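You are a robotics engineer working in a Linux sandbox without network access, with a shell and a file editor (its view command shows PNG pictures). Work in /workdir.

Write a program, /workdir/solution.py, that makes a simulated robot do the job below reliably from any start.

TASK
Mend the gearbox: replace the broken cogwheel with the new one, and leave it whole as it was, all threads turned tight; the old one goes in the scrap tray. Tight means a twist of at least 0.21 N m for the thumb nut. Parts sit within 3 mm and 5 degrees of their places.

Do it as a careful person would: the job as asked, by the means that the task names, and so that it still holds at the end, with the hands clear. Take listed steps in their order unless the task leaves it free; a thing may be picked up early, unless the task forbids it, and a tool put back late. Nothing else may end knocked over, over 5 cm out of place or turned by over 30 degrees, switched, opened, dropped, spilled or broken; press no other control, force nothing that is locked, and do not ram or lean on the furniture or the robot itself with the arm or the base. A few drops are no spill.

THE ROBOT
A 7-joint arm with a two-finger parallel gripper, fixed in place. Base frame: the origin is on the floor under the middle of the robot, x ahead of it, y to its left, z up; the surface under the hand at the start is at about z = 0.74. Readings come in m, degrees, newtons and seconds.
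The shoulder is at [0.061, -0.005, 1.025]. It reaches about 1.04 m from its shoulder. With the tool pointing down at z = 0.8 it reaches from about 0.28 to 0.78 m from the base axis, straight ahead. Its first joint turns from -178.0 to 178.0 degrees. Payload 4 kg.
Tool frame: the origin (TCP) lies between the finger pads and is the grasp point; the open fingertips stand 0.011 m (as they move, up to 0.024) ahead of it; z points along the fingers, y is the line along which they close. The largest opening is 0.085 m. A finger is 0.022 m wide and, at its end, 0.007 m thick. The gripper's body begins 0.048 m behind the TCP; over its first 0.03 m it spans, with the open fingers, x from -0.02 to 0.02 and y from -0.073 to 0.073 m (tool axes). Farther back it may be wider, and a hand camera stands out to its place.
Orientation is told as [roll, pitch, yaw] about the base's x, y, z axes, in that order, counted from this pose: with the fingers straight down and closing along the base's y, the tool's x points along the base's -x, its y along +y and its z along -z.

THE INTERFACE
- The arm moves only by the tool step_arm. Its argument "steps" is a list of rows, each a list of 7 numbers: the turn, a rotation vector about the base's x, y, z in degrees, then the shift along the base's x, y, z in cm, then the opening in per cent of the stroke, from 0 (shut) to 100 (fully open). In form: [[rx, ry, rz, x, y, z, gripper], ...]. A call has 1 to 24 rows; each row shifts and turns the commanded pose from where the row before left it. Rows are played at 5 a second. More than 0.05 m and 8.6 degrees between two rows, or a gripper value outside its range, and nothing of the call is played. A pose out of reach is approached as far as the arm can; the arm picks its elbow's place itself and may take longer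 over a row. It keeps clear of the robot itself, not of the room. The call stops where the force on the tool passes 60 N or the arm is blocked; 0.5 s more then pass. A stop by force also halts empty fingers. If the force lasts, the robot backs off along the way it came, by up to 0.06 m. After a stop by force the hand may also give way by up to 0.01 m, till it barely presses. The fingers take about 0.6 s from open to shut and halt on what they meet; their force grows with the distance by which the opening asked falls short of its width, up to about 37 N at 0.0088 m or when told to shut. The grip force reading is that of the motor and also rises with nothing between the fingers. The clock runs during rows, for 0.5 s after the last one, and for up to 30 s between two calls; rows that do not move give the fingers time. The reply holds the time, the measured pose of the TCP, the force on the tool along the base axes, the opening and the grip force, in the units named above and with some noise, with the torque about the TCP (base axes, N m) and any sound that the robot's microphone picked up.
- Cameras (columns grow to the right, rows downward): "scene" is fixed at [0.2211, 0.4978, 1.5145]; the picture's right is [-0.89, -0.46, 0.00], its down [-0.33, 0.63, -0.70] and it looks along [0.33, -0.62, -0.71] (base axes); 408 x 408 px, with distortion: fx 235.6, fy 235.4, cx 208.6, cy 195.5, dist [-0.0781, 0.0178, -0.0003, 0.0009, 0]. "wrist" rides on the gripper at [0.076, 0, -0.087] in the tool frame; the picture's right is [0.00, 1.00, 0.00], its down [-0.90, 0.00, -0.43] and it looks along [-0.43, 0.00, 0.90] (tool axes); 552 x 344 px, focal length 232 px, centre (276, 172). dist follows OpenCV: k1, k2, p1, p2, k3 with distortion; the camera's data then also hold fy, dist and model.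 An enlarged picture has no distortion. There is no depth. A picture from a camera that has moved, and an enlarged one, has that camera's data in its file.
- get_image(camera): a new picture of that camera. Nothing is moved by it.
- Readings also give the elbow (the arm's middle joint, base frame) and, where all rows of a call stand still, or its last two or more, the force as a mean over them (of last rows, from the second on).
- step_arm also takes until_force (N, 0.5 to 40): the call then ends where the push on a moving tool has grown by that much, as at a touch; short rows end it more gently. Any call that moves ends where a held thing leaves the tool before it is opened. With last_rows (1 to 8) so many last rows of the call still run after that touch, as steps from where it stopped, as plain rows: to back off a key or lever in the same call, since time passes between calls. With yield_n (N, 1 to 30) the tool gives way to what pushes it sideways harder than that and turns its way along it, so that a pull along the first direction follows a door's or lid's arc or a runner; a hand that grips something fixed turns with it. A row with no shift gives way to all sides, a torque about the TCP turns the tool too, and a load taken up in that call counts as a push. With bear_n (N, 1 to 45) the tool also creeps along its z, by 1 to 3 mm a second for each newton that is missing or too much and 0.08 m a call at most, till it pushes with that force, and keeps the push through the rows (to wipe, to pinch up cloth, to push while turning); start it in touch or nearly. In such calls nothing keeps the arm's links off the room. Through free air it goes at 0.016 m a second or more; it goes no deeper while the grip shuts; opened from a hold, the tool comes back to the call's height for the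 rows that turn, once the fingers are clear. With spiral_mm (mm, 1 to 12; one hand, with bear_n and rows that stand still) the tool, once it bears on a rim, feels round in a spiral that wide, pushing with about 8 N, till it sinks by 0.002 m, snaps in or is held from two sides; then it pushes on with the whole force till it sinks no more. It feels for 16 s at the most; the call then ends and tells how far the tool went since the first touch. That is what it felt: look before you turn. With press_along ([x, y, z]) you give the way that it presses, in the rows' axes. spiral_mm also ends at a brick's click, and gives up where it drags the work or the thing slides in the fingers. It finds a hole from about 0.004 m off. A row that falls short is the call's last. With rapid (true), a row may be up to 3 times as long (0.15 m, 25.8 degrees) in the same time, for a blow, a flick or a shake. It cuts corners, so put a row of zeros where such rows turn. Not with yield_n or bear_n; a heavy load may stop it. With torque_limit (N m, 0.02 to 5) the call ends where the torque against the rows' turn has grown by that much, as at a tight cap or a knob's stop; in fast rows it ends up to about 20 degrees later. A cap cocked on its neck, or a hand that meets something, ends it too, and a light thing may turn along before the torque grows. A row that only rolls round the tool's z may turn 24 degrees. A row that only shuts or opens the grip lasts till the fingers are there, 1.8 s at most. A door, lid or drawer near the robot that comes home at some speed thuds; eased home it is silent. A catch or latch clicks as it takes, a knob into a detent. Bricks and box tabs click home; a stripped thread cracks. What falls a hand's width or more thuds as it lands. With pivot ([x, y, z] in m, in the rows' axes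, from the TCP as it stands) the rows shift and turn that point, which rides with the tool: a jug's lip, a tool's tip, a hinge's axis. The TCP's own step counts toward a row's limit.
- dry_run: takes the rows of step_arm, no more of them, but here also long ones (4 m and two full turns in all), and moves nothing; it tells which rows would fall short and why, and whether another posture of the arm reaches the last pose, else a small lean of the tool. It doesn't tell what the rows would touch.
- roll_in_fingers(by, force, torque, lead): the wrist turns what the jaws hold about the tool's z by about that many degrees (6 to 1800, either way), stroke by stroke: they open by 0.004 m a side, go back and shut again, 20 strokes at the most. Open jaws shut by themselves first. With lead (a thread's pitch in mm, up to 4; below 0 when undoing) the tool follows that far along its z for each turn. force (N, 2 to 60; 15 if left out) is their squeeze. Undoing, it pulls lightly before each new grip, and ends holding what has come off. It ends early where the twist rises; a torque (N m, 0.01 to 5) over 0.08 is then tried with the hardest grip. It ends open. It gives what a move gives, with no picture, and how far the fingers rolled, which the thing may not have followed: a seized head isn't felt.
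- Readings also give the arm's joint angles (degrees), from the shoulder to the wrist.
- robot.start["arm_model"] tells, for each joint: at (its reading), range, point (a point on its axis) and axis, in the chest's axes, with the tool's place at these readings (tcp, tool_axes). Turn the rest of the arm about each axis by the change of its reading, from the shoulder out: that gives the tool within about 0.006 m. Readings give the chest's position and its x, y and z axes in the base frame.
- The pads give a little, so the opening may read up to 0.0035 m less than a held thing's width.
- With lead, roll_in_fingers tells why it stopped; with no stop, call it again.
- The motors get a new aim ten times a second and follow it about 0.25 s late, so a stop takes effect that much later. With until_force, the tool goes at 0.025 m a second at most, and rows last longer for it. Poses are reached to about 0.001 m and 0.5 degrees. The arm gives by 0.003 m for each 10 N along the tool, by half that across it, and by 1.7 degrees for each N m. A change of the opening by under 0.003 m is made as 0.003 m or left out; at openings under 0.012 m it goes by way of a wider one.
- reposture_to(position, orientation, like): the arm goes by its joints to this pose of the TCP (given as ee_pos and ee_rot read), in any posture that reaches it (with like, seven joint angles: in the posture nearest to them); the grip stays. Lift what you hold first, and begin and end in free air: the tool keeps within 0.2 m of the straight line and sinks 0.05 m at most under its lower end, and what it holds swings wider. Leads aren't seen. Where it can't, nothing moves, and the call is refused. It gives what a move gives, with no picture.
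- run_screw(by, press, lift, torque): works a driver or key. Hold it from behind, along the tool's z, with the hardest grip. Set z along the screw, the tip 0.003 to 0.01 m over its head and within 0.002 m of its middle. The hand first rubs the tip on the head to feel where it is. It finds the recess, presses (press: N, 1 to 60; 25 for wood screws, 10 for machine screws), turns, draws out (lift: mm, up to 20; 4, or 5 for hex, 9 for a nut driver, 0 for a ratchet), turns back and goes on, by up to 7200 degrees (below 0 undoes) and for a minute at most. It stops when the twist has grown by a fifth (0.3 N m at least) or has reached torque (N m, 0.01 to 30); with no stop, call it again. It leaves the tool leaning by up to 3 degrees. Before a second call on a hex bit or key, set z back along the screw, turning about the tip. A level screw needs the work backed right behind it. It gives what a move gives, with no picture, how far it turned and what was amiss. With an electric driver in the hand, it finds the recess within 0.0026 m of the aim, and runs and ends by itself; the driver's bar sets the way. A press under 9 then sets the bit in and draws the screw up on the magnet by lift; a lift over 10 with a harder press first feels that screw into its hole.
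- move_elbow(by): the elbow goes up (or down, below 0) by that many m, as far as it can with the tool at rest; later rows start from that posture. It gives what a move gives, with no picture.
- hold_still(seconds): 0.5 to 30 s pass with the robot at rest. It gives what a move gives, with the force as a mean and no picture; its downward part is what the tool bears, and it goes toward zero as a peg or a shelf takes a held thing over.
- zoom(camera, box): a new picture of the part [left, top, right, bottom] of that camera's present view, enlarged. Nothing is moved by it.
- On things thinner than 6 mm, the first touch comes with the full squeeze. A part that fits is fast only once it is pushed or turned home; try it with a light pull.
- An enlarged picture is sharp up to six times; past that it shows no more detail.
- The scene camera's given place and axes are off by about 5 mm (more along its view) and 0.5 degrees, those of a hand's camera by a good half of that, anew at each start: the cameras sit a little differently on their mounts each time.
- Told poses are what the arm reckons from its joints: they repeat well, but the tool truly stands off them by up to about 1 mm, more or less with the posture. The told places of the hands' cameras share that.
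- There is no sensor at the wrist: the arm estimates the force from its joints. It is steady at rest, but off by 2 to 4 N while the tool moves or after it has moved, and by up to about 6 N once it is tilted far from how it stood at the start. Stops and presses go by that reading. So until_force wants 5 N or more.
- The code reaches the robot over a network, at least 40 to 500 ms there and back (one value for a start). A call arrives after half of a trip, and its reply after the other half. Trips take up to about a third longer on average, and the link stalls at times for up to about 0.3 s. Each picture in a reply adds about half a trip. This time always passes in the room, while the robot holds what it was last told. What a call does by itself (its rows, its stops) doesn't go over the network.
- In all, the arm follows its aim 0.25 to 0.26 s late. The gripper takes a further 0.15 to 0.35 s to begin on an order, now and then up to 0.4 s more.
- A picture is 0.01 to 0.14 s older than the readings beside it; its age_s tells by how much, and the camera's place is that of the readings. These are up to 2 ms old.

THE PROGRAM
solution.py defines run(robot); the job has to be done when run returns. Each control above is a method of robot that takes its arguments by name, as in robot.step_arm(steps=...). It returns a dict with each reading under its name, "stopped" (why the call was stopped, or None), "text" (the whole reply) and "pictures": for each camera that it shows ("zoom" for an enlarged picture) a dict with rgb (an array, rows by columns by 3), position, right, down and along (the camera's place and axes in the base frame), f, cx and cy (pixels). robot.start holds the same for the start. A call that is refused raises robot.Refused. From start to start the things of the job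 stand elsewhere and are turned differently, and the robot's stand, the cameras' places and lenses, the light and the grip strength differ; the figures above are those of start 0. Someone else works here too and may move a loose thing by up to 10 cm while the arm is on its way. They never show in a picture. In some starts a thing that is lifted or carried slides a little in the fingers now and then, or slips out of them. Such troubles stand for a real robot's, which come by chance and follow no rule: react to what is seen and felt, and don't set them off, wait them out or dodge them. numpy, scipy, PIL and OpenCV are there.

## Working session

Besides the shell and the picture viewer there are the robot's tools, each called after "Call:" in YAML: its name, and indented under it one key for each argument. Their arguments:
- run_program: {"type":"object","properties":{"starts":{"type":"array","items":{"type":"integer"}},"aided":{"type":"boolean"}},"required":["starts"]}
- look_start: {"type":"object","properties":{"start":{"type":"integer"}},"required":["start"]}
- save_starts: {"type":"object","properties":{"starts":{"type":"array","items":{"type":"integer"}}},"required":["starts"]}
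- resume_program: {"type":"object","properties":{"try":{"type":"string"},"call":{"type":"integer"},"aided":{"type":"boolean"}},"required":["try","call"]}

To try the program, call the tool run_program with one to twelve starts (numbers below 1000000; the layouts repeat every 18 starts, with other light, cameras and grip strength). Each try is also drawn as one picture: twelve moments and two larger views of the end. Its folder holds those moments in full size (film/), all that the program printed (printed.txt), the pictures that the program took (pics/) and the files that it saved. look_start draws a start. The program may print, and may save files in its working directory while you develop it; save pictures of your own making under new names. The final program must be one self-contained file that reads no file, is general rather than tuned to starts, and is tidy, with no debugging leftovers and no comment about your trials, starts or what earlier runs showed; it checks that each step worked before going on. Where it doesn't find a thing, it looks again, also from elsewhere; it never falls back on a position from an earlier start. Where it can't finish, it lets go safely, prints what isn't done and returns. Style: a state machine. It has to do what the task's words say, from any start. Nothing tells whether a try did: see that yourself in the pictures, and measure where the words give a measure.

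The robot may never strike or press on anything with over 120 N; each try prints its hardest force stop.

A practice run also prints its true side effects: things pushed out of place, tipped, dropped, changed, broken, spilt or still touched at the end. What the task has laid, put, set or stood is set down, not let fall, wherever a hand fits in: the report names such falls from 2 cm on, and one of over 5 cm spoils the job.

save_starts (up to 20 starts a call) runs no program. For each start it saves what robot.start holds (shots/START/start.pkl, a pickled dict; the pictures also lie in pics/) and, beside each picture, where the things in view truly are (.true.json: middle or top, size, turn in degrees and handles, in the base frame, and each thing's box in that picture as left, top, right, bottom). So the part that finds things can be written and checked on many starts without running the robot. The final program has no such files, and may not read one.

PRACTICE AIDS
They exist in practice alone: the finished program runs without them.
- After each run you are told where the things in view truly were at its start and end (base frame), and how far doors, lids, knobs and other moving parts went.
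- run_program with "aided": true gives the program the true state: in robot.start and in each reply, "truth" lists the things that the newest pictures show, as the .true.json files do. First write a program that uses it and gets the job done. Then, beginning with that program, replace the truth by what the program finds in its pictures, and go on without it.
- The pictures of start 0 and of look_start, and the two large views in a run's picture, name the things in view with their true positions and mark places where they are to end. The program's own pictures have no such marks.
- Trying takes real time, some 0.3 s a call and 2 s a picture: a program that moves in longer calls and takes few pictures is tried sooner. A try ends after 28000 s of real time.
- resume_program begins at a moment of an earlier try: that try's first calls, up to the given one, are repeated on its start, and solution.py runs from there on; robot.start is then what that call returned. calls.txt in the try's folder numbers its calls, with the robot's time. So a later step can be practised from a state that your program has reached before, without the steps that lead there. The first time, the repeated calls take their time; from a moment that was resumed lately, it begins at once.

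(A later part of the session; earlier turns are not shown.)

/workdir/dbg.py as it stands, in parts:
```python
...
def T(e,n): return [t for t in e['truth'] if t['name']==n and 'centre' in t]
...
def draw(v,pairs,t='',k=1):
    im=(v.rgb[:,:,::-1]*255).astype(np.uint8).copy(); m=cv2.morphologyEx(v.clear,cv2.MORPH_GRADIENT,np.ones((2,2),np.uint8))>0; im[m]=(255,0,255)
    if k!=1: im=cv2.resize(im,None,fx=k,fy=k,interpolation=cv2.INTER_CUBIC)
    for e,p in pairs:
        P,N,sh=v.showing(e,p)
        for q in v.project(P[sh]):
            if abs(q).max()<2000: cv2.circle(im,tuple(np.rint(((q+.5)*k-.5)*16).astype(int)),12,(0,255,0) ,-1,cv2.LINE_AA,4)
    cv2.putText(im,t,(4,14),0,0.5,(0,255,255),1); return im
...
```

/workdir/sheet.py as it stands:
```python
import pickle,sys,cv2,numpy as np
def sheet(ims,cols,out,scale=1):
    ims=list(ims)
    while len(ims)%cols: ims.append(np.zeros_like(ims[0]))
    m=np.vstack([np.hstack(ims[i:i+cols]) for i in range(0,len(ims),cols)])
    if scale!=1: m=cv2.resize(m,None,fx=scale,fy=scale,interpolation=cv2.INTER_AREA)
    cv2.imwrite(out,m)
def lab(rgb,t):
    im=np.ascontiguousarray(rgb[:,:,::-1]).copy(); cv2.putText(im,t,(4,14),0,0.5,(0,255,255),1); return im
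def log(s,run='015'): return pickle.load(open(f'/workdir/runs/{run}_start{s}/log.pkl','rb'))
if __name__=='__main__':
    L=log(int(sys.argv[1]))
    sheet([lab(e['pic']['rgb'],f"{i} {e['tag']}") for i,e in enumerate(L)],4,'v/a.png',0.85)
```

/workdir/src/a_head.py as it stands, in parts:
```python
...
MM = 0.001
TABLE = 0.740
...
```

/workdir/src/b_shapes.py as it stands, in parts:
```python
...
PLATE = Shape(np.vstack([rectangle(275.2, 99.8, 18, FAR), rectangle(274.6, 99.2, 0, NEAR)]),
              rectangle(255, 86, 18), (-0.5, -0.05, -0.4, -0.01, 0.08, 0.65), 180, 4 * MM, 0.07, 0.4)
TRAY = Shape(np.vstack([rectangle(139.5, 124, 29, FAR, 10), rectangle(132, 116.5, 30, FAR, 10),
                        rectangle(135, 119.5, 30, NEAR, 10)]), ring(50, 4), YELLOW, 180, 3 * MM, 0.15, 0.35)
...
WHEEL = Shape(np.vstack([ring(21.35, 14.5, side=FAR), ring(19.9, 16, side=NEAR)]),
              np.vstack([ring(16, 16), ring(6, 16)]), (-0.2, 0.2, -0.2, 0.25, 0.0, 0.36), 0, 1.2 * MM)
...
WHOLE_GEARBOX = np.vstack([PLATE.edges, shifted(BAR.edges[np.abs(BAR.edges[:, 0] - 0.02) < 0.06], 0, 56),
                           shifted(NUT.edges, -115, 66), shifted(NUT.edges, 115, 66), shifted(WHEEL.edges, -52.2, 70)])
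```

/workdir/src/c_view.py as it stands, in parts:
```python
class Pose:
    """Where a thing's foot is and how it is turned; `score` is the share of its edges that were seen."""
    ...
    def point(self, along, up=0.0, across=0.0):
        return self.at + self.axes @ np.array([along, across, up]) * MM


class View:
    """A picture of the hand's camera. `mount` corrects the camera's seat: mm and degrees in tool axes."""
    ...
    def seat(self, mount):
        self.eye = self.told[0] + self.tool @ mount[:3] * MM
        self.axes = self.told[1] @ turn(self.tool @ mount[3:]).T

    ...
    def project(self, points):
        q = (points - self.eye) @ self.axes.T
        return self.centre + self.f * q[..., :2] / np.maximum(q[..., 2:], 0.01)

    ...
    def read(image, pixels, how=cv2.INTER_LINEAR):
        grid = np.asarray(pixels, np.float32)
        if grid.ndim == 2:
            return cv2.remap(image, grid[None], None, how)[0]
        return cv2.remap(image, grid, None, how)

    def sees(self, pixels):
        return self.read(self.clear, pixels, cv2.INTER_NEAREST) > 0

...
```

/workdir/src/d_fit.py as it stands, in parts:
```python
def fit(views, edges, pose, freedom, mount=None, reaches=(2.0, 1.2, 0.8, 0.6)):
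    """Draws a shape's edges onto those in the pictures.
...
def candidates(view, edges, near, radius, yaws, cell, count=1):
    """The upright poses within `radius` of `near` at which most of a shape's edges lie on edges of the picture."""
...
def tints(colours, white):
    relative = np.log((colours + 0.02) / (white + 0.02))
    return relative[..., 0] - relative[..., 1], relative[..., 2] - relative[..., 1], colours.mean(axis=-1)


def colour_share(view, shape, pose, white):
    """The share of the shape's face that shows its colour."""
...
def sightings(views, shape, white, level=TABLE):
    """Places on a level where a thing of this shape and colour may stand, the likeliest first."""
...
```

```bash
cd /workdir && ls runs | tail; ls runs/017_start17 runs/017_start17/pics; cat runs/017_start17/log.txt | cut -c1-220; cat dbg.py; cat mont.py
```

```text
016_start102
016_start103
016_start104
016_start105
016_start106
016_start107
017_start0
017_start11
017_start17
017_start3
runs/017_start17:
calls.txt
film
film.png
log.txt
pics
pics.pkl
printed.txt
solution.py

runs/017_start17/pics:
000_scene.json
000_scene.png
000_wrist.json
000_wrist.png
004_wrist.json
004_wrist.png
009_wrist.json
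009_wrist.png
011_wrist.json
011_wrist.png
015_wrist.json
015_wrist.png
019_wrist.json
019_wrist.png
021_wrist.json
021_wrist.png
024_wrist.json
024_wrist.png
030_wrist.json
030_wrist.png
032_wrist.json
032_wrist.png
035_wrist.json
035_wrist.png
037_wrist.json
037_wrist.png
040_wrist.json
040_wrist.png
043_wrist.json
043_wrist.png
045_wrist.json
045_wrist.png
048_wrist.json
048_wrist.png
052_wrist.json
052_wrist.png
056_wrist.json
056_wrist.png
058_wrist.json
058_wrist.png
== survey None 0.0 call 0
    #1 reposture_to 5.4 [0.4996, 0.4003, 1.0502] e [69.8, 327.9, -52.1] [0.0, -0.1, -90.0] F [-0.0, -0.0, -2.0] w 0.0852 0.1 j [10.0, 44.0, 51.0] 
    #2 2 6.6 [0.5005, 0.3995, 1.0503] e [0.5, -0.5, 0.3] [0.0, -0.1, -90.0] F [-1.0, 0.0, -1.0] w 0.0852 0.1 j [10.0, 44.0, 51.0] 
    #3 get_image []
    #4 6 9.8 [0.551, 0.2004, 1.0498] e [1.0, 0.4, -0.2] [0.0, -0.1, -90.0] F [-1.0, 0.0, -1.0] w 0.0852 0.1 j [12.0, 64.0, 72.0] 
    #5 2 11.8 [0.5489, 0.1995, 1.0499] e [-1.1, -0.5, -0.1] [0.0, -0.1, -90.0] F [-1.0, -0.0, -0.0] w 0.0852 0.0 j [12.0, 65.0, 72.0] 
    #6 2 13.0 [0.5506, 0.1995, 1.0499] e [0.6, -0.5, -0.1] [0.3, 0.3, -90.0] F [-2.0, 1.0, -1.0] w 0.0852 0.0 j [11.0, 65.0, 72.0] 
    #7 get_image []
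    #8 6 15.6 [0.5504, -0.0004, 1.0501] e [0.4, -0.4, 0.1] [0.0, 0.4, -90.1] F [0.0, 0.0, -1.0] w 0.0852 0.0 j [14.0, 74.0, 96.0] 
    #9 get_image []
    #10 6 18.1 [0.5507, -0.2008, 1.0502] e [0.7, -0.8, 0.2] [0.0, 0.5, -90.1] F [-2.0, 1.0, -0.0] w 0.0852 0.0 j [18.0, 64.0, 119.0] 
    #11 2 19.3 [0.5497, -0.1997, 1.0501] e [-0.3, 0.3, 0.1] [0.1, -0.3, -90.1] F [0.0, 1.0, -1.0] w 0.0852 0.2 j [18.0, 65.0, 119.0] 
    #12 get_image []
== calibrate None 19.3 call 12
      sightings [([0.68, 0.036, 0.74], 0.34)]
    #13 8 24.1 [0.6804, 0.0367, 0.9195] e [0.4, 0.9, -0.5] [-0.1, -0.1, -75.8] F [-1.0, -0.0, -1.0] w 0.0852 0.1 j [12.0, 55.0, 106.0] 
    #14 2 25.4 [0.6796, 0.0354, 0.9198] e [-0.4, -0.4, -0.2] [0.0, -0.1, -75.8] F [0.0, -0.0, -0.0] w 0.0852 0.1 j [12.0, 56.0, 106.0] 
    #15 get_image []
    #16 12 29.0 [0.6798, 0.0356, 0.9202] e [-0.2, -0.2, 0.2] [0.1, 0.0, -165.8] F [0.0, -0.0, -1.0] w 0.0852 0.1 j [31.0, 56.0, 24.0] 
    #17 get_image []
    #18 12 32.7 [0.68, 0.0352, 0.9201] e [0.0, -0.6, 0.1] [0.1, -0.3, 104.4] F [-0.0, 1.0, -0.0] w 0.0852 0.1 j [49.0, 56.0, -58.0] 
    #19 get_image []
    #20 3 35.6 [0.679, 0.035, 1.0505] e [-1.0, -0.8, 0.5] [0.0, -0.2, 104.5] F [-1.0, 0.0, -2.0] w 0.0852 0.1 j [48.0, 34.0, -66.0] 
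    #21 21 40.6 [0.419, 0.5195, 1.05] e [-1.0, -0.5, 0.0] [0.0, -0.2, -89.8] F [0.0, -0.0, -1.0] w 0.0852 0.1 j [18.0, 27.0, 39.0] 
    #22 2 41.8 [0.4208, 0.5195, 1.0502] e [0.8, -0.5, 0.2] [0.0, -0.2, -90.0] F [-2.0, 0.0, 0.0] w 0.0852 0.1 j [18.0, 27.0, 39.0] 
    #23 get_image []
    #24 8 44.8 [0.6008, 0.2998, 1.0499] e [0.8, -0.2, -0.1] [0.0, -0.2, -90.0] F [-2.0, 0.0, -1.0] w 0.0852 0.0 j [19.0, 35.0, 66.0] 
    #25 get_image []
    #26 6 47.4 [0.6207, 0.1001, 1.0501] e [0.7, 0.1, 0.1] [0.0, 0.1, -90.1] F [-1.0, 0.0, -1.0] w 0.0852 0.1 j [20.0, 53.0, 87.0] 
    #27 get_image []
    #28 6 50.0 [0.6205, -0.0997, 1.0498] e [0.5, 0.3, -0.2] [0.0, 0.1, -90.0] F [-1.0, 1.0, -1.0] w 0.0852 0.0 j [21.0, 53.0, 108.0] 
    #29 get_image []
    #30 7 52.6 [0.55, -0.3297, 1.05] e [0.0, 0.3, 0.0] [0.0, 0.1, -90.1] F [-0.0, 0.0, 0.0] w 0.0852 0.0 j [21.0, 46.0, 131.0] 
    #31 get_image []
      sightings [([0.68, 0.032, 0.74], 0.38), ([0.66, 0.128, 0.74], 0.1)]
    #32 11 58.3 [0.6805, 0.0323, 0.9203] e [0.2, 0.0, 0.3] [-0.1, 0.2, -75.8] F [-0.0, 1.0, 0.0] w 0.0852 0.0 j [16.0, 55.0, 108.0] 
    #33 get_image []
    #34 12 62.0 [0.6803, 0.032, 0.92] e [0.0, -0.3, 0.0] [-0.1, 0.2, -165.9] F [-2.0, -0.0, -0.0] w 0.0852 0.1 j [36.0, 56.0, 26.0] 
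    #35 get_image []
    #36 12 65.7 [0.6802, 0.0324, 0.9199] e [-0.1, 0.1, -0.1] [-0.1, 0.1, 104.3] F [-1.0, 1.0, -1.0] w 0.0852 0.0 j [54.0, 57.0, -57.0] 
    #37 get_image []
    #38 20 71.8 [0.6624, 0.1202, 0.9204] e [0.5, 0.6, 0.4] [0.1, -0.1, -92.1] F [-1.0, -1.0, -1.0] w 0.0852 0.1 j [20.0, 58.0, 85.0] 
    #39 3 73.2 [0.6605, 0.129, 0.9202] e [0.4, 0.7, 0.2] [0.2, 0.0, -75.7] F [-0.0, -1.0, -0.0] w 0.0852 0.0 j [16.0, 58.0, 99.0] 
    #40 get_image []
    #41 12 76.9 [0.6601, 0.1294, 0.9198] e [0.0, 1.1, -0.2] [-0.2, 0.1, -165.9] F [-1.0, 0.0, -0.0] w 0.0852 0.1 j [36.0, 58.0, 18.0] 
    #42 2 78.1 [0.6605, 0.128, 0.9203] e [0.4, -0.3, 0.3] [0.5, 0.1, -165.9] F [-1.0, -0.0, 0.0] w 0.0852 0.0 j [37.0, 58.0, 18.0] 
    #43 get_image []
    #44 12 81.8 [0.6604, 0.1287, 0.9205] e [0.3, 0.4, 0.5] [0.2, 0.2, 104.2] F [0.0, -1.0, -0.0] w 0.0852 0.0 j [53.0, 58.0, -66.0] 
    #45 get_image []
== give_up None 81.8 call 45 the gearbox was not found
    #46 1 84.1 [0.6604, 0.1285, 0.9206] e [0.3, 0.2, 0.6] [0.2, 0.2, 104.3] F [0.0, -1.0, -0.0] w 0.0852 0.1 j [53.0, 58.0, -66.0] 
    #47 2 85.5 [0.66, 0.1281, 1.001] e [-0.1, -0.2, 1.0] [0.1, 0.2, 104.3] F [-1.0, 0.0, -1.0] w 0.0852 0.1 j [55.0, 48.0, -69.0] 
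    #48 7 87.7 [0.4503, -0.0005, 0.9998] e [0.3, -0.5, -0.2] [0.1, 0.1, 104.3] F [1.0, 1.0, -0.0] w 0.0852 0.1 j [67.0, 101.0, -52.0] 
import json,glob,pickle,time
for f in sorted(glob.glob('/workdir/src/[a-e]_*.py')): exec(open(f).read())
from sheet import *
def T(e,n): return [t for t in e['truth'] if t['name']==n and 'centre' in t]
def filepic(path,width=0.04,wrist=None):
    d=json.load(open(path+'.json')); d['rgb']=cv2.imread(path+'.png')[:,:,::-1].copy()
    w=json.load(open(wrist+'.json')) if wrist else d
    Rc=np.array([w['right'],w['down'],w['along']]); T=np.array([[0,1,0],[-0.9028,0,-0.430],[-0.430,0,0.9028]])
    R=Rc.T@T; rd=dict(ee_rot=Rotation.from_matrix(R@DOWN).as_euler('xyz',degrees=True),ee_pos=np.array(w['position'])-R@[0.0763,0,-0.0865],width=width)
    return d,rd
def draw(v,pairs,t='',k=1):
    im=(v.rgb[:,:,::-1]*255).astype(np.uint8).copy(); m=cv2.morphologyEx(v.clear,cv2.MORPH_GRADIENT,np.ones((2,2),np.uint8))>0; im[m]=(255,0,255)
    if k!=1: im=cv2.resize(im,None,fx=k,fy=k,interpolation=cv2.INTER_CUBIC)
    for e,p in pairs:
        P,N,sh=v.showing(e,p)
        for q in v.project(P[sh]):
            if abs(q).max()<2000: cv2.circle(im,tuple(np.rint(((q+.5)*k-.5)*16).astype(int)),12,(0,255,0) ,-1,cv2.LINE_AA,4)
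    cv2.putText(im,t,(4,14),0,0.5,(0,255,255),1); return im
def flat(v,c,z,half,n=250,yaw=0):
    g=np.arange(-n,n+1)*half/n; X,Y=np.meshgrid(g,g); return v.read(v.rgb,v.project(np.dstack([X,Y,0*X])@spin(yaw).T+[c[0],c[1],z]),cv2.INTER_CUBIC)
def resid(v,e,p,reach=1.2):
    t=v.trace(e,p,reach*MM)
    if t is None: return np.zeros((0,3))
    i,f,a,w,sz=t; P,N,_=v.showing(e,p); q=v.project(P[i]); g=np.sum((v.project(P[i]+N[i]*MM)-q)*a,1)
    near=np.sum((v.eye-P[i])*N[i],1)>0
    return np.c_[np.sum((f-q)*a,1)/g,w,near]
def rep(name,rs):
    r=np.vstack(rs); s=name
    for k in (0,1):
        q=r[(r[:,2]==k)]
        if len(q): g=q[q[:,1]>0.5]; s+=f"  {'near' if k else 'far'}: n={len(q)} seen={len(g)/len(q):.2f} "+(str(np.percentile(g[:,0],[20,50,80]).round(2)) if len(g) else '')
    print(s)
import sys,cv2,numpy as np,glob
out=sys.argv[1]; cols=int(sys.argv[2]); fs=sys.argv[3:]
ims=[]
for f in fs:
    im=cv2.imread(f); 
    if im.shape[:2]!=(344,552):
        s=min(344/im.shape[0],552/im.shape[1]); im=cv2.resize(im,None,fx=s,fy=s,interpolation=cv2.INTER_AREA); c=np.zeros((344,552,3),np.uint8); c[:im.shape[0],:im.shape[1]]=im[:344,:552]; im=c
    cv2.putText(im,f.split('/')[-1],(4,14),0,0.5,(0,255,255),1); ims.append(im)
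while len(ims)%cols: ims.append(np.zeros((344,552,3),np.uint8))
cv2.imwrite(out,np.vstack([np.hstack(ims[i:i+cols]) for i in range(0,len(ims),cols)]))
```

```bash
cd /workdir && cat > rundbg.py <<'EOF'
exec(open('/workdir/dbg.py').read())
def load(run):
    L=pickle.load(open(f'/workdir/runs/{run}/pics.pkl','rb'))
    fs=sorted(f[:-4] for f in glob.glob(f'/workdir/runs/{run}/pics/*.png') if '/000_' not in f)
    out=[]
    for e,f in zip(L,fs):
        d=json.load(open(f+'.json')); d['rgb']=cv2.imread(f+'.png')[:,:,::-1].copy()
        e['pic']=d; e['file']=f; out.append(e)
    assert len(L)==len(fs),(len(L),len(fs))
    return {e['n']:e for e in out}
def V(e,mount=None): return View(e['pic'],e['reading'],e['mount'] if mount is None else mount)
EOF
cat > t8.py <<'EOF'
exec(open('/workdir/rundbg.py').read())
E=load('017_start17'); white=E[15]['white']; print(white)
views=[V(E[n]) for n in (15,17,19)]
print(E[15]['truth'][:12])
guess=sightings([V(E[n]) for n in (3,7,9,12)],PLATE,white)[0]; print(guess.at,guess.yaw)
ims=[]
for flip in (0,180):
    yaws = guess.yaw + flip + np.arange(-5, 5.1, 1.0)
    a, b = (candidates(view, WHOLE_GEARBOX, guess.at, 0.04, yaws, 2 * MM)[0] for view in views[::2])
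    mount = np.r_[(b.at - a.at) / 2 @ views[0].tool / MM, 0, 0, 0]
    print(a.at,a.yaw,b.at,b.yaw,mount)
    pose = fit(views, WHOLE_GEARBOX, Pose((a.at + b.at) / 2, (a.yaw + b.yaw) / 2), [20, 20, 0, 0, 0, 5], mount, (4, 3, 2, 1.5, 1, 1))
    wp=Pose(pose.point(-52.2, 70))
    print(pose.at,pose.yaw,pose.score,mount,[colour_share(v, WHEEL, wp, white) for v in views])
    for v in views:
        px=v.project(wp.at+WHEEL.face[:,:3]); px=px[v.sees(px)]
        if len(px): print(len(px),np.percentile(np.stack(tints(v.read(v.smooth,px),white),1),[10,50,90],axis=0).round(2).T.tolist())
    ims.append(np.hstack([draw(v,[(WHOLE_GEARBOX,pose)]) for v in views]))
    for v in views: v.seat(np.zeros(6))
cv2.imwrite('v/a.png',np.vstack(ims))
EOF
python3 t8.py
```

```text
[0.7157802  0.7192882  0.70286214]
[{'name': 'gearbox base', 'centre': [0.684, 0.027, 0.777], 'size': [0.276, 0.1, 0.074], 'yaw': -75.0, 'tilt': 0, 'foot_top_z': [0.74, 0.814]}, {'name': 'pinion gear', 'centre': [0.67, 0.078, 0.789], 'size': [0.045, 0.045, 0.062], 'yaw': -75.0, 'tilt': 0, 'foot_top_z': [0.758, 0.82]}, {'name': 'cogwheel', 'centre': [0.652, 0.314, 0.758], 'size': [0.085, 0.085, 0.037], 'yaw': 14.0, 'tilt': 0, 'foot_top_z': [0.74, 0.777]}, {'name': 'output gear', 'centre': [0.699, -0.032, 0.782], 'size': [0.075, 0.075, 0.025], 'yaw': -75.0, 'tilt': 0, 'foot_top_z': [0.77, 0.795]}, {'name': 'bearing bar', 'centre': [0.684, 0.027, 0.801], 'size': [0.26, 0.032, 0.01], 'yaw': -75.0, 'tilt': 0, 'foot_top_z': [0.796, 0.806]}, {'name': 'thumb nut', 'centre': [0.654, 0.139, 0.813], 'size': [0.028, 0.027, 0.015], 'yaw': -75.0, 'tilt': 0, 'foot_top_z': [0.806, 0.821]}, {'name': 'thumb nut', 'centre': [0.713, -0.084, 0.813], 'size': [0.028, 0.027, 0.015], 'yaw': -75.0, 'tilt': 0, 'foot_top_z': [0.806, 0.821]},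 {'name': 'hand wheel', 'centre': [0.67, 0.078, 0.818], 'size': [0.044, 0.043, 0.016], 'yaw': -75.0, 'tilt': 0, 'foot_top_z': [0.81, 0.826]}, {'name': 'broken cogwheel', 'centre': [0.686, 0.019, 0.777], 'size': [0.085, 0.085, 0.037], 'yaw': -75.0, 'tilt': 0, 'foot_top_z': [0.758, 0.795]}, {'name': 'scrap tray', 'top': [0.808, -0.22, 0.744], 'size': [0.13, 0.116], 'yaw': -90.0}, {'name': 'scrap tray', 'centre': [0.808, -0.22, 0.755], 'size': [0.14, 0.125, 0.03], 'yaw': -90.0, 'tilt': 0, 'foot_top_z': [0.74, 0.77]}, {'name': 'leaflet', 'centre': [1.063, 0.058, 0.873], 'size': [0.42, 0.193, 0.265], 'yaw': -76.0, 'tilt': 0, 'foot_top_z': [0.74, 1.005]}]
[0.68       0.03575395 0.74      ] 104.21052631578947
[0.68       0.03575395 0.74      ] 105.21052631578947 [0.684      0.02175395 0.74      ] 104.21052631578947 [-7.27672114  0.221739    0.01270029  0.          0.          0.        ]
[0.68312953 0.02788454 0.74      ] 104.74100436123848 0.6011063456535339 [-1.33029    -0.49027948 -4.71439669 -0.14791242 -0.34628744  0.00586181] [0.1125, 0.0, 0.0]
80 [[-0.07, 0.01, 0.01], [-0.0, 0.01, 0.19], [0.34, 0.56, 0.59]]
80 [[-0.11, 0.0, 0.01], [0.02, 0.03, 0.05], [0.45, 0.97, 1.0]]
80 [[-0.04, 0.0, 0.01], [0.02, 0.02, 0.18], [0.55, 1.0, 1.0]]
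[0.682      0.03375395 0.74      ] 284.2105263157895 [0.684      0.02175395 0.74      ] 284.2105263157895 [-6.06197025 -0.50239897  0.01058014  0.          0.          0.        ]
[0.68312622 0.02776128 0.74      ] 284.71789861029663 0.833309531211853 [-1.13405825e+00 -3.83729013e-01 -4.83511072e+00 -1.36088140e-01
 -3.73404194e-01  3.38617865e-03] [1.0, 0.2875, 1.0]
80 [[0.0, 0.01, 0.02], [0.04, 0.05, 0.06], [0.23, 0.28, 0.32]]
80 [[0.0, 0.01, 0.01], [0.05, 0.05, 0.06], [0.33, 0.37, 0.39]]
80 [[-0.0, 0.01, 0.02], [0.04, 0.05, 0.06], [0.29, 0.31, 0.32]]
```

View /workdir/v/a.png

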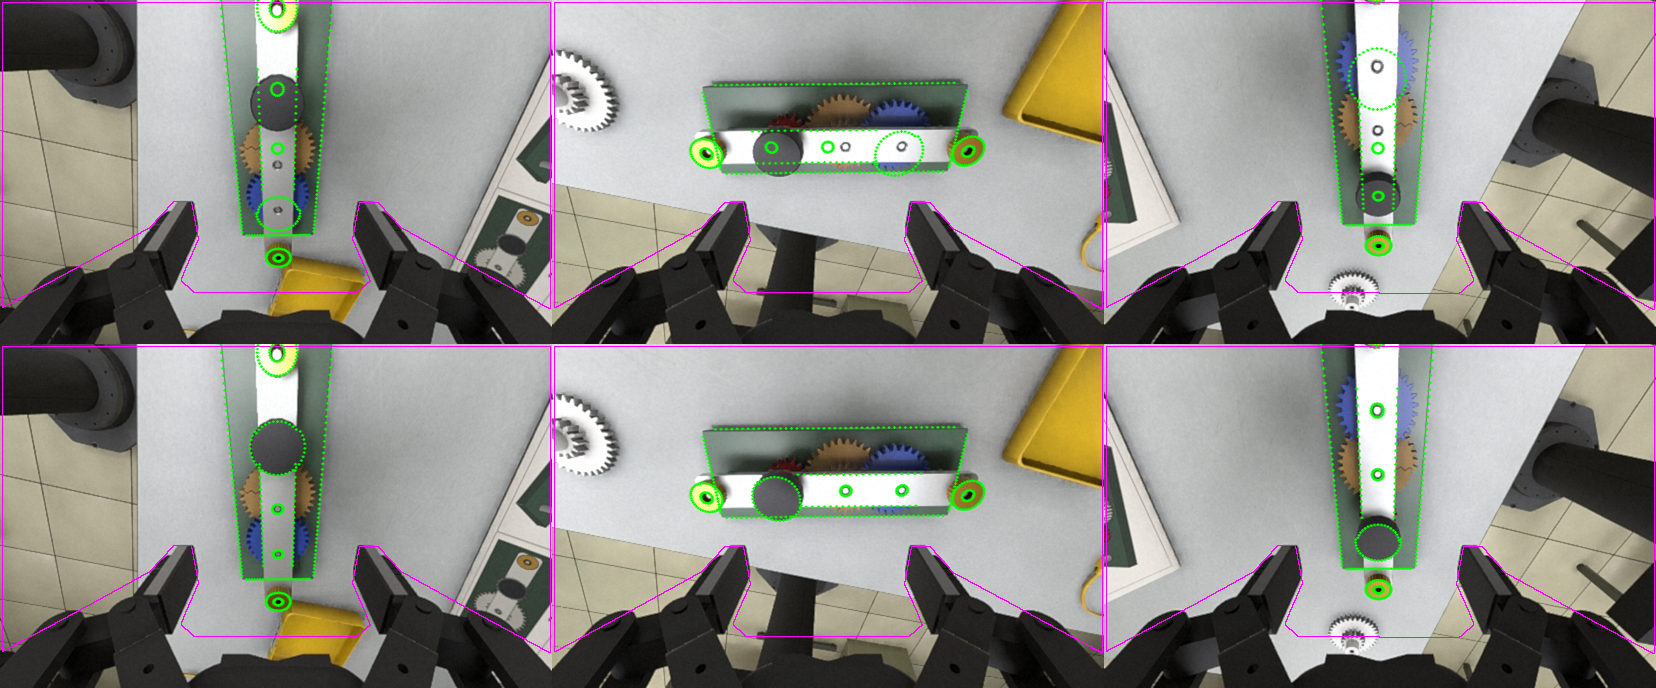

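```bash
cd /workdir && grep -v "^    #" runs/017_start3/log.txt | cut -c1-130 | sed 's/      //' | awk '{printf "%s%s", ($1=="=="?"\n":" | "), $0}' | sed 's/\[0\.[0-9]*, -\?0\.[0-9]*, -\?0\.[0-9]*\], //g; s/locate (//g; s/'"'"'//g; s/, tilt, \[0.0, 0.0\]//g' | cut -c1-330
```

```text
== survey None 0.0 call 0
== calibrate None 17.6 call 12 | sightings [(0.23)] |    gearbox [0.7034, 0.1664, 0.74] 252.78 0.83 mount [4.38, -1.8, 0.6, -0.17, -0.04, 0.04]
== plan None 30.9 call 18 | sightings [(0.51)] | sightings [(0.7)] |    spots [(bearing bar, [0.568, 0.194], 253), (output gear, [0.548, -0.014], 253), (hand wheel, [0.5, 0.274], 253), (thumb 
== approach hand wheel 30.9 call 18
== grasp hand wheel 42.2 call 22 | d, yaw, 0.0, s, 0.84)
== pull hand wheel 48.5 call 27
== lift hand wheel 50.2 call 28
== park hand wheel 51.1 call 29 | d, yaw, 0.0, tilt, [-0.3, -0.0], s, 0.79) | hold True [0.2, 0.1, 23.6] [0.3, -0.1] | d, [-0.9, -0.3, 0.0], yaw, 0.0, s, 0.93)
== approach thumb nut 63.9 call 39
== grasp thumb nut 69.2 call 43 | d, yaw, 0.0, s, 0.97)
== unscrew thumb nut 76.2 call 49
== pull thumb nut 199.2 call 93
== lift thumb nut 200.3 call 94
== park thumb nut 201.9 call 95 | d, yaw, 0.0, tilt, [3.0, -1.1], s, 0.97) | hold True [0.6, -0.3, 27.4] [-1.6, 1.8] | d, [-0.5, 0.0, 0.0], yaw, 0.0, s, 0.98)
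== approach thumb nut 215.9 call 104
== grasp thumb nut 221.0 call 108 | d, yaw, 0.0, s, 0.98)
== unscrew thumb nut 228.4 call 114
== pull thumb nut 337.2 call 158
== lift thumb nut 338.3 call 159
== park thumb nut 339.2 call 160 | d, [0.7, 1.6, -1.1], yaw, 0.0, tilt, [1.1, -0.1], s, 0.98) | hold True [1.8, -0.2, 27.6] [-1.1, 0.2] | d, [-0.4, -0.7, 0.0], yaw, 0.0, s, 1.0)
== approach bearing bar 351.5 call 169
== grasp bearing bar 356.0 call 172 | d, yaw, 252.8, s, 0.89)
== pull bearing bar 363.8 call 177
== lift bearing bar 366.8 call 178
== park bearing bar 367.8 call 179 | d, yaw, 0.1, tilt, [2.2, -0.6], s, 0.84) | hold True [-0.8, 0.6, 25.4] [0.6, -2.2] | d, [-0.6, 0.2, 0.0], yaw, -107.0, s, 0.87)
== approach output gear 378.0 call 187
== grasp output gear 384.5 call 192 | d, [-0.2, -0.2, 0.0], yaw, 2.0, s, 0.86)
== pull output gear 393.1 call 199
== lift output gear 395.8 call 200
== park output gear 396.8 call 201 | d, [0.8, 1.4, -1.0], yaw, 0.1, tilt, [-1.0, 0.4], s, 0.84) | hold True [1.2, -0.2, 37.7] [1.1, 0.1] | d, [-1.2, -1.8, 0.0], yaw, 1.9, s, 0.9)
== approach broken cogwheel 407.8 call 209
== grasp broken cogwheel 412.8 call 213 | d, yaw, -0.4, s, 0.81)
== pull broken cogwheel 420.8 call 219
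== lift broken cogwheel 424.6 call 220
== scrap broken cogwheel 425.7 call 221 | d, [16.1, -0.0, 0.0], yaw, 89.9, s, 0.54) | d, [0.7, 1.6, -2.1], yaw, 0.1, tilt, [0.2, -0.3], s, 0.66) | hold True [1.3, -0.1, 51.8] [-0.2, -0.2] | d, [-15.2, -0.1, 0.0], yaw, 90.6, s, 0.52) | d, [13.0, 1.1, 0.0], yaw, 1.8, s, 0.77)
== approach new cogwheel 444.0 call 235 | d, yaw, 2.4, s, 0.83)
== grasp new cogwheel 448.1 call 237 | d, yaw, 2.4, s, 0.87)
== lift new cogwheel 456.2 call 244
== recover new cogwheel 457.8 call 245
== search new cogwheel 459.5 call 246 | sightings [(0.69)]
== approach new cogwheel 462.3 call 249 | d, yaw, 9.5, s, 0.82)
== grasp new cogwheel 464.5 call 251 | d, yaw, 9.5, s, 0.84)
== lift new cogwheel 470.4 call 256
== insert new cogwheel 471.9 call 257 | [-0.0003, 0.0001, 0.0002], d, [-0.3, 0.1, 0.2], yaw, -0.0, tilt, [-0.4, 0.3], s, 0.86) | hold True [-0.5, -0.1, 50.5] [0.5, 0.1]
== release new cogwheel 482.8 call 264 | d, [-0.3, 0.3, 0.0], yaw, 9.2, s, 0.85)
== approach output gear 489.1 call 269 | d, yaw, 2.0, s, 0.9)
== grasp output gear 491.6 call 271 | d, yaw, 2.6, s, 0.84)
== lift output gear 497.6 call 276
== insert output gear 499.1 call 277 | [-0.0001, 0.0002, 0.0001], d, [-0.1, 0.2, 0.1], yaw, -0.5, tilt, [0.3, 0.1], s, 0.78) | hold True [0.3, 0.1, 36.7] [-0.3, 0.2]
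== release output gear 518.9 call 293 | d, [-0.2, 0.1, 0.0], yaw, 9.8, s, 0.88)
== approach bearing bar 525.2 call 299 | d, yaw, -107.1, s, 0.86)
== grasp bearing bar 529.1 call 302 | d, yaw, -107.0, s, 0.95)
== lift bearing bar 535.9 call 307
== insert bearing bar 537.4 call 308 | d, yaw, -0.2, tilt, [0.4, -0.3], s, 0.86) | hold True [0.0, -0.0, 25.5] [0.3, -0.4]
== release bearing bar 545.0 call 314 | d, [-0.1, 0.5, 0.0], yaw, 252.7, s, 0.86)
== approach thumb nut 549.3 call 319 | d, [-0.1, -0.1, 0.0], yaw, 0.0, s, 0.99)
== grasp thumb nut 551.6 call 321 | d, yaw, 0.0, s, 0.99)
== lift thumb nut 557.6 call 326
== insert thumb nut 559.2 call 327 | [-0.0009, -0.0004, 0.001], d, [-0.9, -0.4, 1.0], yaw, 0.0, tilt, [0.0, 0.6], s, 0.99) | hold True [-0.4, -0.2, 24.7] [0.2, 0.6]
== screw thumb nut 566.2 call 333
== tighten thumb nut 692.9 call 377
== release thumb nut 706.0 call 379 | d, [-0.4, 0.5, 0.0], yaw, 0.0, s, 0.99)
== approach thumb nut 713.7 call 385 | d, yaw, 0.0, s, 1.0)
== grasp thumb nut 719.2 call 388 | d, yaw, 0.0, s, 1.0)
== lift thumb nut 725.7 call 393
== insert thumb nut 727.2 call 394 | d, [0.6, 0.9, -1.1], yaw, 0.0, tilt, [0.2, -1.1], s, 0.97) | hold True [0.3, 0.1, 26.4] [-0.5, -1.0]
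== screw thumb nut 735.6 call 401
== tighten thumb nut 847.1 call 445
== release thumb nut 860.4 call 447 | d, [-0.7, -0.1, 0.0], yaw, 0.0, s, 1.0)
== approach hand wheel 866.8 call 452 | d, yaw, 0.0, s, 0.9)
== grasp hand wheel 869.5 call 454 | d, yaw, 0.0, s, 0.88)
== lift hand wheel 875.9 call 459
== insert hand wheel 877.4 call 460 | d, yaw, 0.0, tilt, [-0.1, 0.2], s, 0.76) | hold True [0.3, 0.0, 23.7] [0.2, 0.1]
== press hand wheel 885.8 call 467
== release hand wheel 895.6 call 474 | d, [-1.1, -0.3, 0.0], yaw, 0.0, s, 0.87)
== inspect hand wheel 900.0 call 479 | d, [15.9, 0.4, 0.0], yaw, 90.5, s, 0.55) | d, [-2.9, 0.6, 0.0], yaw, 1.7, s, 0.77)
```

```bash
cd /workdir && for s in 0 3 11; do grep -h "roll_in" runs/017_start$s/log.txt | cut -c1-400; done; grep -n "roll_in" runs/017_start3/calls.txt; cat runs/017_start3/printed.txt
```

```text
    #352 roll_in_fingers 605.3 [0.5743, 0.1249, 0.8302] e [0.5, 0.0, -2.3] [0.1, 0.0, -165.5] F [0.0, -2.0, 2.0] w 0.0407 0.0 j [13.0, 87.0, 10.0] ['fingers rolled: 0.0', 'strokes: 2', 'stopped: the twist at the wrist rose to the torque asked for']
    #421 roll_in_fingers 750.3 [0.496, -0.0915, 0.8303] e [0.3, -0.3, -2.2] [0.1, 0.4, 166.4] F [-2.0, -0.0, 1.0] w 0.0396 0.1 j [41.0, 106.0, 29.0] ['fingers rolled: 1.0', 'strokes: 2', 'stopped: the twist at the wrist rose to the torque asked for']
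    #378 roll_in_fingers 705.0 [0.7361, 0.2754, 0.8299] e [-1.0, -0.5, -2.6] [0.2, 1.7, -158.1] F [1.0, -1.0, -0.0] w 0.0412 0.0 j [-1.0, 14.0, -0.0] ['fingers rolled: 0.0', 'strokes: 2', 'stopped: the twist at the wrist rose to the torque asked for']
    #446 roll_in_fingers 859.5 [0.67, 0.0565, 0.8297] e [0.3, -0.2, -2.8] [0.0, 0.4, 175.8] F [0.0, -1.0, -0.0] w 0.0409 0.0 j [23.0, 66.0, 3.0] ['fingers rolled: 1.0', 'strokes: 2', 'stopped: the twist at the wrist rose to the torque asked for']
    #373 roll_in_fingers 712.3 [0.649, 0.1711, 0.8301] e [0.2, 0.5, -2.4] [0.1, -0.2, -173.0] F [-0.0, 1.0, 1.0] w 0.0416 0.2 j [27.0, 65.0, 6.0] ['fingers rolled: 2.0', 'strokes: 2', 'stopped: the twist at the wrist rose to the torque asked for']
    #442 roll_in_fingers 873.3 [0.6137, -0.0565, 0.83] e [0.1, 0.2, -2.5] [0.0, -0.3, 150.6] F [-0.0, 1.0, 2.0] w 0.0416 0.0 j [21.0, 80.0, -10.0] ['fingers rolled: 22.0', 'strokes: 2', 'stopped: the twist at the wrist rose to the torque asked for']
378:378 705.0 s roll_in_fingers
446:446 859.5 s roll_in_fingers
The gearbox is mended.
```

```bash
cd /workdir && grep -E "^    #(24[0-9]|25[0-2]) " runs/017_start3/log.txt | cut -c1-330; echo; grep -E "^    #(33[0-9]|37[0-9]) " runs/017_start3/log.txt | cut -c1-200
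```

```text
    #240 2 451.3 [0.5316, 0.4116, 0.8069] e [1.4, 0.2, 0.1] [0.1, 0.0, -107.3] F [1.0, 0.0, -0.0] w 0.0412 0.0 j [-47.0, 61.0, 8.0] 
    #241 2 452.4 [0.5293, 0.4119, 0.8065] e [-0.9, 0.5, -0.3] [0.1, 0.0, -107.3] F [1.0, -0.0, -0.0] w 0.0412 0.0 j [-47.0, 61.0, 7.0] 
    #242 2 453.5 [0.5297, 0.4109, 0.8068] e [-0.5, -0.5, 0.0] [0.1, 0.0, -107.3] F [1.0, 1.0, 0.0] w 0.0412 0.0 j [-47.0, 61.0, 7.0] 
    #243 4 455.0 [0.5306, 0.4113, 0.7909] e [0.4, -0.1, 0.6] [0.1, 0.0, -107.3] F [-0.0, -1.0, 1.0] w 0.0412 0.0 j [-48.0, 62.0, 6.0] 
    #244 1 456.2 [0.5305, 0.4112, 0.7906] e [0.3, -0.2, 0.3] [0.0, 0.0, -107.3] F [-0.0, -1.0, 2.0] w 0.022 38.7 j [-48.0, 62.0, 6.0] 
    #245 4 457.8 [0.5307, 0.4111, 0.8817] e [0.5, -0.3, -5.6] [-0.2, 0.0, -107.3] F [0.0, -0.0, 0.0] w 0.0 20.3 j [-49.0, 56.0, 10.0] ['stopped in row 4: the held thing left the tool; the commanded pose is now the measured one']
    #246 1 459.5 [0.5301, 0.4116, 0.8814] e [-0.6, 0.5, -0.3] [-0.3, -0.1, -107.3] F [1.0, 0.0, -0.0] w 0.0851 0.0 j [-49.0, 56.0, 10.0] 
    #247 3 460.8 [0.5306, 0.4113, 0.9803] e [-0.1, 0.2, 0.3] [-0.3, 0.0, -107.2] F [0.0, 0.0, -1.0] w 0.0851 0.0 j [-49.0, 44.0, 15.0] 
    #248 4 462.3 [0.5303, 0.4113, 0.9796] e [-0.4, 0.2, -0.4] [-0.2, 0.0, -90.0] F [1.0, 1.0, 0.0] w 0.0851 0.0 j [-53.0, 44.0, 31.0] 
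    #249 get_image [([0.534, 0.407, 0.758], 83.0, 0)]
    #250 4 464.5 [0.5332, 0.4076, 0.8719] e [0.4, 0.0, -0.1] [-0.1, 0.0, -107.3] F [0.0, 1.0, -0.0] w 0.0412 0.0 j [-48.0, 57.0, 11.0] 
    #251 zoom [([0.534, 0.407, 0.758], 83.0, 0)]
    #252 3 466.2 [0.5332, 0.4078, 0.807] e [0.4, 0.2, 0.2] [-0.1, 0.0, -107.3] F [-0.0, 1.0, 0.0] w 0.0412 0.0 j [-47.0, 61.0, 8.0] 

    #330 zoom [([0.738, 0.276, 0.845], -178.0, 2), ([0.56, -0.123, 0.747], -174.0, 0)]
    #331 2 563.5 [0.7372, 0.2762, 0.8441] e [0.0, 0.1, 0.4] [1.8, 1.5, -106.9] F [1.0, 0.0, -2.0] w 0.0268 39.0 j [-40.0, 12.0, 46.0] 
    #332 4 564.8 [0.7376, 0.2762, 0.8377] e [0.4, 0.1, 13.0] [1.7, 1.6, -106.9] F [2.0, -0.0, 0.0] w 0.0268 38.8 j [-40.0, 13.0, 46.0] ['stopped in row 3: the force on the tool changed by as much as w
    #333 3 566.2 [0.7376, 0.2762, 0.8377] e [0.4, 0.1, 13.0] [1.8, 1.7, -106.9] F [1.0, -0.0, 0.0] w 0.0268 38.8 j [-40.0, 14.0, 46.0] ['stopped in row 3: the force on the tool changed by as much as w
    #334 1 567.0 [0.7376, 0.2763, 0.8377] e [0.0, 0.1, -2.0] [1.9, 1.6, -106.9] F [6.0, 1.0, -2.0] w 0.0268 39.1 j [-40.0, 15.0, 45.0] 
    #335 5 569.5 [0.7367, 0.2763, 0.8399] e [-0.9, 0.1, 0.2] [1.5, -2.4, -8.2] F [0.0, 0.0, -0.0] w 0.0281 38.2 j [-48.0, 17.0, 142.0] 
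    #336 1 570.4 [0.7366, 0.2771, 0.8377] e [-1.0, 0.9, 1.5] [1.7, -2.4, -8.3] F [-0.0, 1.0, 3.0] w 0.0281 39.2 j [-48.0, 17.0, 142.0] 
    #337 13 576.2 [0.7377, 0.276, 0.8353] e [0.1, -0.2, 0.1] [-1.2, -2.7, 51.7] F [4.0, 0.0, 1.0] w 0.0268 38.9 j [49.0, 20.0, -142.0] 
    #338 1 577.1 [0.7377, 0.2759, 0.8353] e [0.1, -0.3, -1.4] [-1.2, -2.7, 51.7] F [5.0, 0.0, -0.0] w 0.0268 38.4 j [49.0, 20.0, -142.0] 
    #339 2 578.2 [0.7377, 0.2759, 0.8353] e [0.1, -0.3, -4.9] [-1.1, -2.6, 51.7] F [6.0, 1.0, -5.0] w 0.0268 38.9 j [49.0, 20.0, -142.0] 
    #370 13 676.0 [0.7368, 0.2755, 0.8324] e [-0.3, -0.4, -0.8] [-1.2, -2.3, 51.8] F [3.0, -0.0, 2.0] w 0.0268 38.9 j [47.0, 19.0, -143.0] 
    #371 1 677.8 [0.7368, 0.2755, 0.8322] e [-0.3, -0.4, -1.0] [-1.2, -2.3, 51.6] F [-0.0, 0.0, 1.0] w 0.036 0.0 j [46.0, 20.0, -143.0] 
    #372 1 678.7 [0.7368, 0.2754, 0.8325] e [-0.3, -0.5, -0.7] [-1.2, -2.3, 51.6] F [-0.0, 0.0, 1.0] w 0.036 0.0 j [46.0, 20.0, -143.0] 
    #373 13 684.5 [0.7358, 0.276, 0.831] e [-1.3, 0.1, -2.2] [1.2, -2.5, -8.1] F [-0.0, -0.0, 0.0] w 0.036 0.1 j [-42.0, 19.0, 143.0] 
    #374 1 685.9 [0.7359, 0.2762, 0.8315] e [-1.2, 0.3, -1.7] [1.2, -2.5, -8.2] F [0.0, 0.0, 0.0] w 0.0275 39.0 j [-42.0, 19.0, 142.0] 
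    #375 9 690.0 [0.7335, 0.2784, 0.8299] e [-3.6, 2.5, -2.6] [-1.3, 0.8, 147.9] F [-1.0, 1.0, 2.0] w 0.0275 38.9 j [32.0, 15.0, -50.0] 
    #376 1 691.4 [0.7357, 0.2758, 0.8301] e [-1.4, -0.1, -2.4] [-1.7, 1.0, 147.7] F [1.0, 0.0, 1.0] w 0.0364 0.1 j [32.0, 17.0, -49.0] 
    #377 3 692.9 [0.7356, 0.2759, 0.8306] e [-1.5, -0.0, -1.9] [0.0, 1.9, -158.0] F [0.0, -0.0, 0.0] w 0.0364 0.0 j [-2.0, 15.0, -0.0] 
    #378 roll_in_fingers 705.0 [0.7361, 0.2754, 0.8299] e [-1.0, -0.5, -2.6] [0.2, 1.7, -158.1] F [1.0, -1.0, -0.0] w 0.0412 0.0 j [-1.0, 14.0, -0.0] ['fingers rolled: 0.0', 'strokes: 2', 'stopped: th
    #379 1 706.0 [0.7361, 0.2754, 0.8298] e [0.0, 0.0, -0.1] [0.2, 1.6, -158.1] F [1.0, -1.0, -0.0] w 0.0412 0.0 j [-1.0, 14.0, -0.0] 
```

```bash
cd /workdir && cat > t9.py <<'EOF'
exec(open('/workdir/rundbg.py').read())
ims=[]
for run in ('017_start0','017_start3','017_start11'):
    E=load(run); row=[]
    for n,e in E.items():
        if e['state'] in('scrap','inspect') and e['kind']=='get_image':
            t=T(e,'scrap tray')
            if not t: continue
            t=t[0]; v=V(e); p=Pose([*t['centre'][:2],TABLE],t['yaw'])
            print(run,n,t,e['reading'])
            row.append(draw(v,[(TRAY.edges,p)]))
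    ims.append(np.hstack(row[:3]))
cv2.imwrite('v/a.png',np.vstack(ims))
EOF
python3 t9.py | cut -c1-260
```

```text
017_start0 218 {'name': 'scrap tray', 'centre': [0.658, -0.22, 0.755], 'size': [0.14, 0.125, 0.03], 'yaw': -90.0, 'tilt': 0, 'foot_top_z': [0.74, 0.77]} {'ee_pos': [0.587, -0.1956, 0.8874], 'ee_rot': [0.0, 0.1, 159.9], 'width': 0.0207, 't': 386.3}
017_start0 229 {'name': 'scrap tray', 'centre': [0.658, -0.22, 0.755], 'size': [0.14, 0.125, 0.03], 'yaw': -90.0, 'tilt': 0, 'foot_top_z': [0.74, 0.77]} {'ee_pos': [0.5892, -0.1954, 0.8723], 'ee_rot': [-0.1, 0.0, 159.9], 'width': 0.0374, 't': 399.5}
017_start0 456 {'name': 'scrap tray', 'centre': [0.658, -0.22, 0.755], 'size': [0.14, 0.125, 0.03], 'yaw': -90.0, 'tilt': 0, 'foot_top_z': [0.74, 0.77]} {'ee_pos': [0.5866, -0.1954, 0.9], 'ee_rot': [-0.2, -0.2, 159.7], 'width': 0.0592, 't': 789.7}
017_start0 460 {'name': 'scrap tray', 'centre': [0.658, -0.22, 0.755], 'size': [0.14, 0.125, 0.03], 'yaw': -90.0, 'tilt': 0, 'foot_top_z': [0.74, 0.77]} {'ee_pos': [0.5348, 0.0162, 0.92], 'ee_rot': [0.2, 0.0, 160.1], 'width': 0.0851, 't': 794.5}
017_start3 224 {'name': 'scrap tray', 'centre': [0.708, -0.17, 0.755], 'size': [0.14, 0.125, 0.03], 'yaw': -90.0, 'tilt': 0, 'foot_top_z': [0.74, 0.77]} {'ee_pos': [0.6328, -0.1501, 0.8868], 'ee_rot': [0.0, -0.1, 165.0], 'width': 0.0209, 't': 429.9}
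017_start3 235 {'name': 'scrap tray', 'centre': [0.708, -0.17, 0.755], 'size': [0.14, 0.125, 0.03], 'yaw': -90.0, 'tilt': 0, 'foot_top_z': [0.74, 0.77]} {'ee_pos': [0.6489, -0.1511, 0.8716], 'ee_rot': [0.1, 0.1, 165.4], 'width': 0.0373, 't': 444.0}
017_start3 482 {'name': 'scrap tray', 'centre': [0.708, -0.17, 0.755], 'size': [0.14, 0.125, 0.03], 'yaw': -90.0, 'tilt': 0, 'foot_top_z': [0.74, 0.77]} {'ee_pos': [0.6327, -0.1498, 0.9002], 'ee_rot': [-0.1, -0.1, 165.1], 'width': 0.0592, 't': 904.3}
017_start3 485 {'name': 'scrap tray', 'centre': [0.708, -0.17, 0.755], 'size': [0.14, 0.125, 0.03], 'yaw': -90.0, 'tilt': 0, 'foot_top_z': [0.74, 0.77]} {'ee_pos': [0.7031, 0.1671, 0.9194], 'ee_rot': [-0.2, 0.0, 162.8], 'width': 0.0851, 't': 908.7}
017_start11 227 {'name': 'scrap tray', 'centre': [0.708, -0.22, 0.755], 'size': [0.14, 0.125, 0.03], 'yaw': -90.0, 'tilt': 0, 'foot_top_z': [0.74, 0.77]} {'ee_pos': [0.6345, -0.194, 0.887], 'ee_rot': [0.0, 0.0, 161.4], 'width': 0.0208, 't': 448.6}
017_start11 237 {'name': 'scrap tray', 'centre': [0.708, -0.22, 0.755], 'size': [0.14, 0.125, 0.03], 'yaw': -90.0, 'tilt': 0, 'foot_top_z': [0.74, 0.77]} {'ee_pos': [0.6473, -0.1979, 0.872], 'ee_rot': [-0.1, -0.2, 160.9], 'width': 0.0372, 't': 462.5}
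017_start11 475 {'name': 'scrap tray', 'centre': [0.708, -0.22, 0.755], 'size': [0.14, 0.125, 0.03], 'yaw': -90.0, 'tilt': 0, 'foot_top_z': [0.74, 0.77]} {'ee_pos': [0.6351, -0.1954, 0.8991], 'ee_rot': [0.0, -0.2, 161.4], 'width': 0.0593, 't': 916.9}
017_start11 478 {'name': 'scrap tray', 'centre': [0.708, -0.22, 0.755], 'size': [0.14, 0.125, 0.03], 'yaw': -90.0, 'tilt': 0, 'foot_top_z': [0.74, 0.77]} {'ee_pos': [0.631, 0.0582, 0.9193], 'ee_rot': [0.2, -0.1, 171.3], 'width': 0.0853, 't': 921.3}
```

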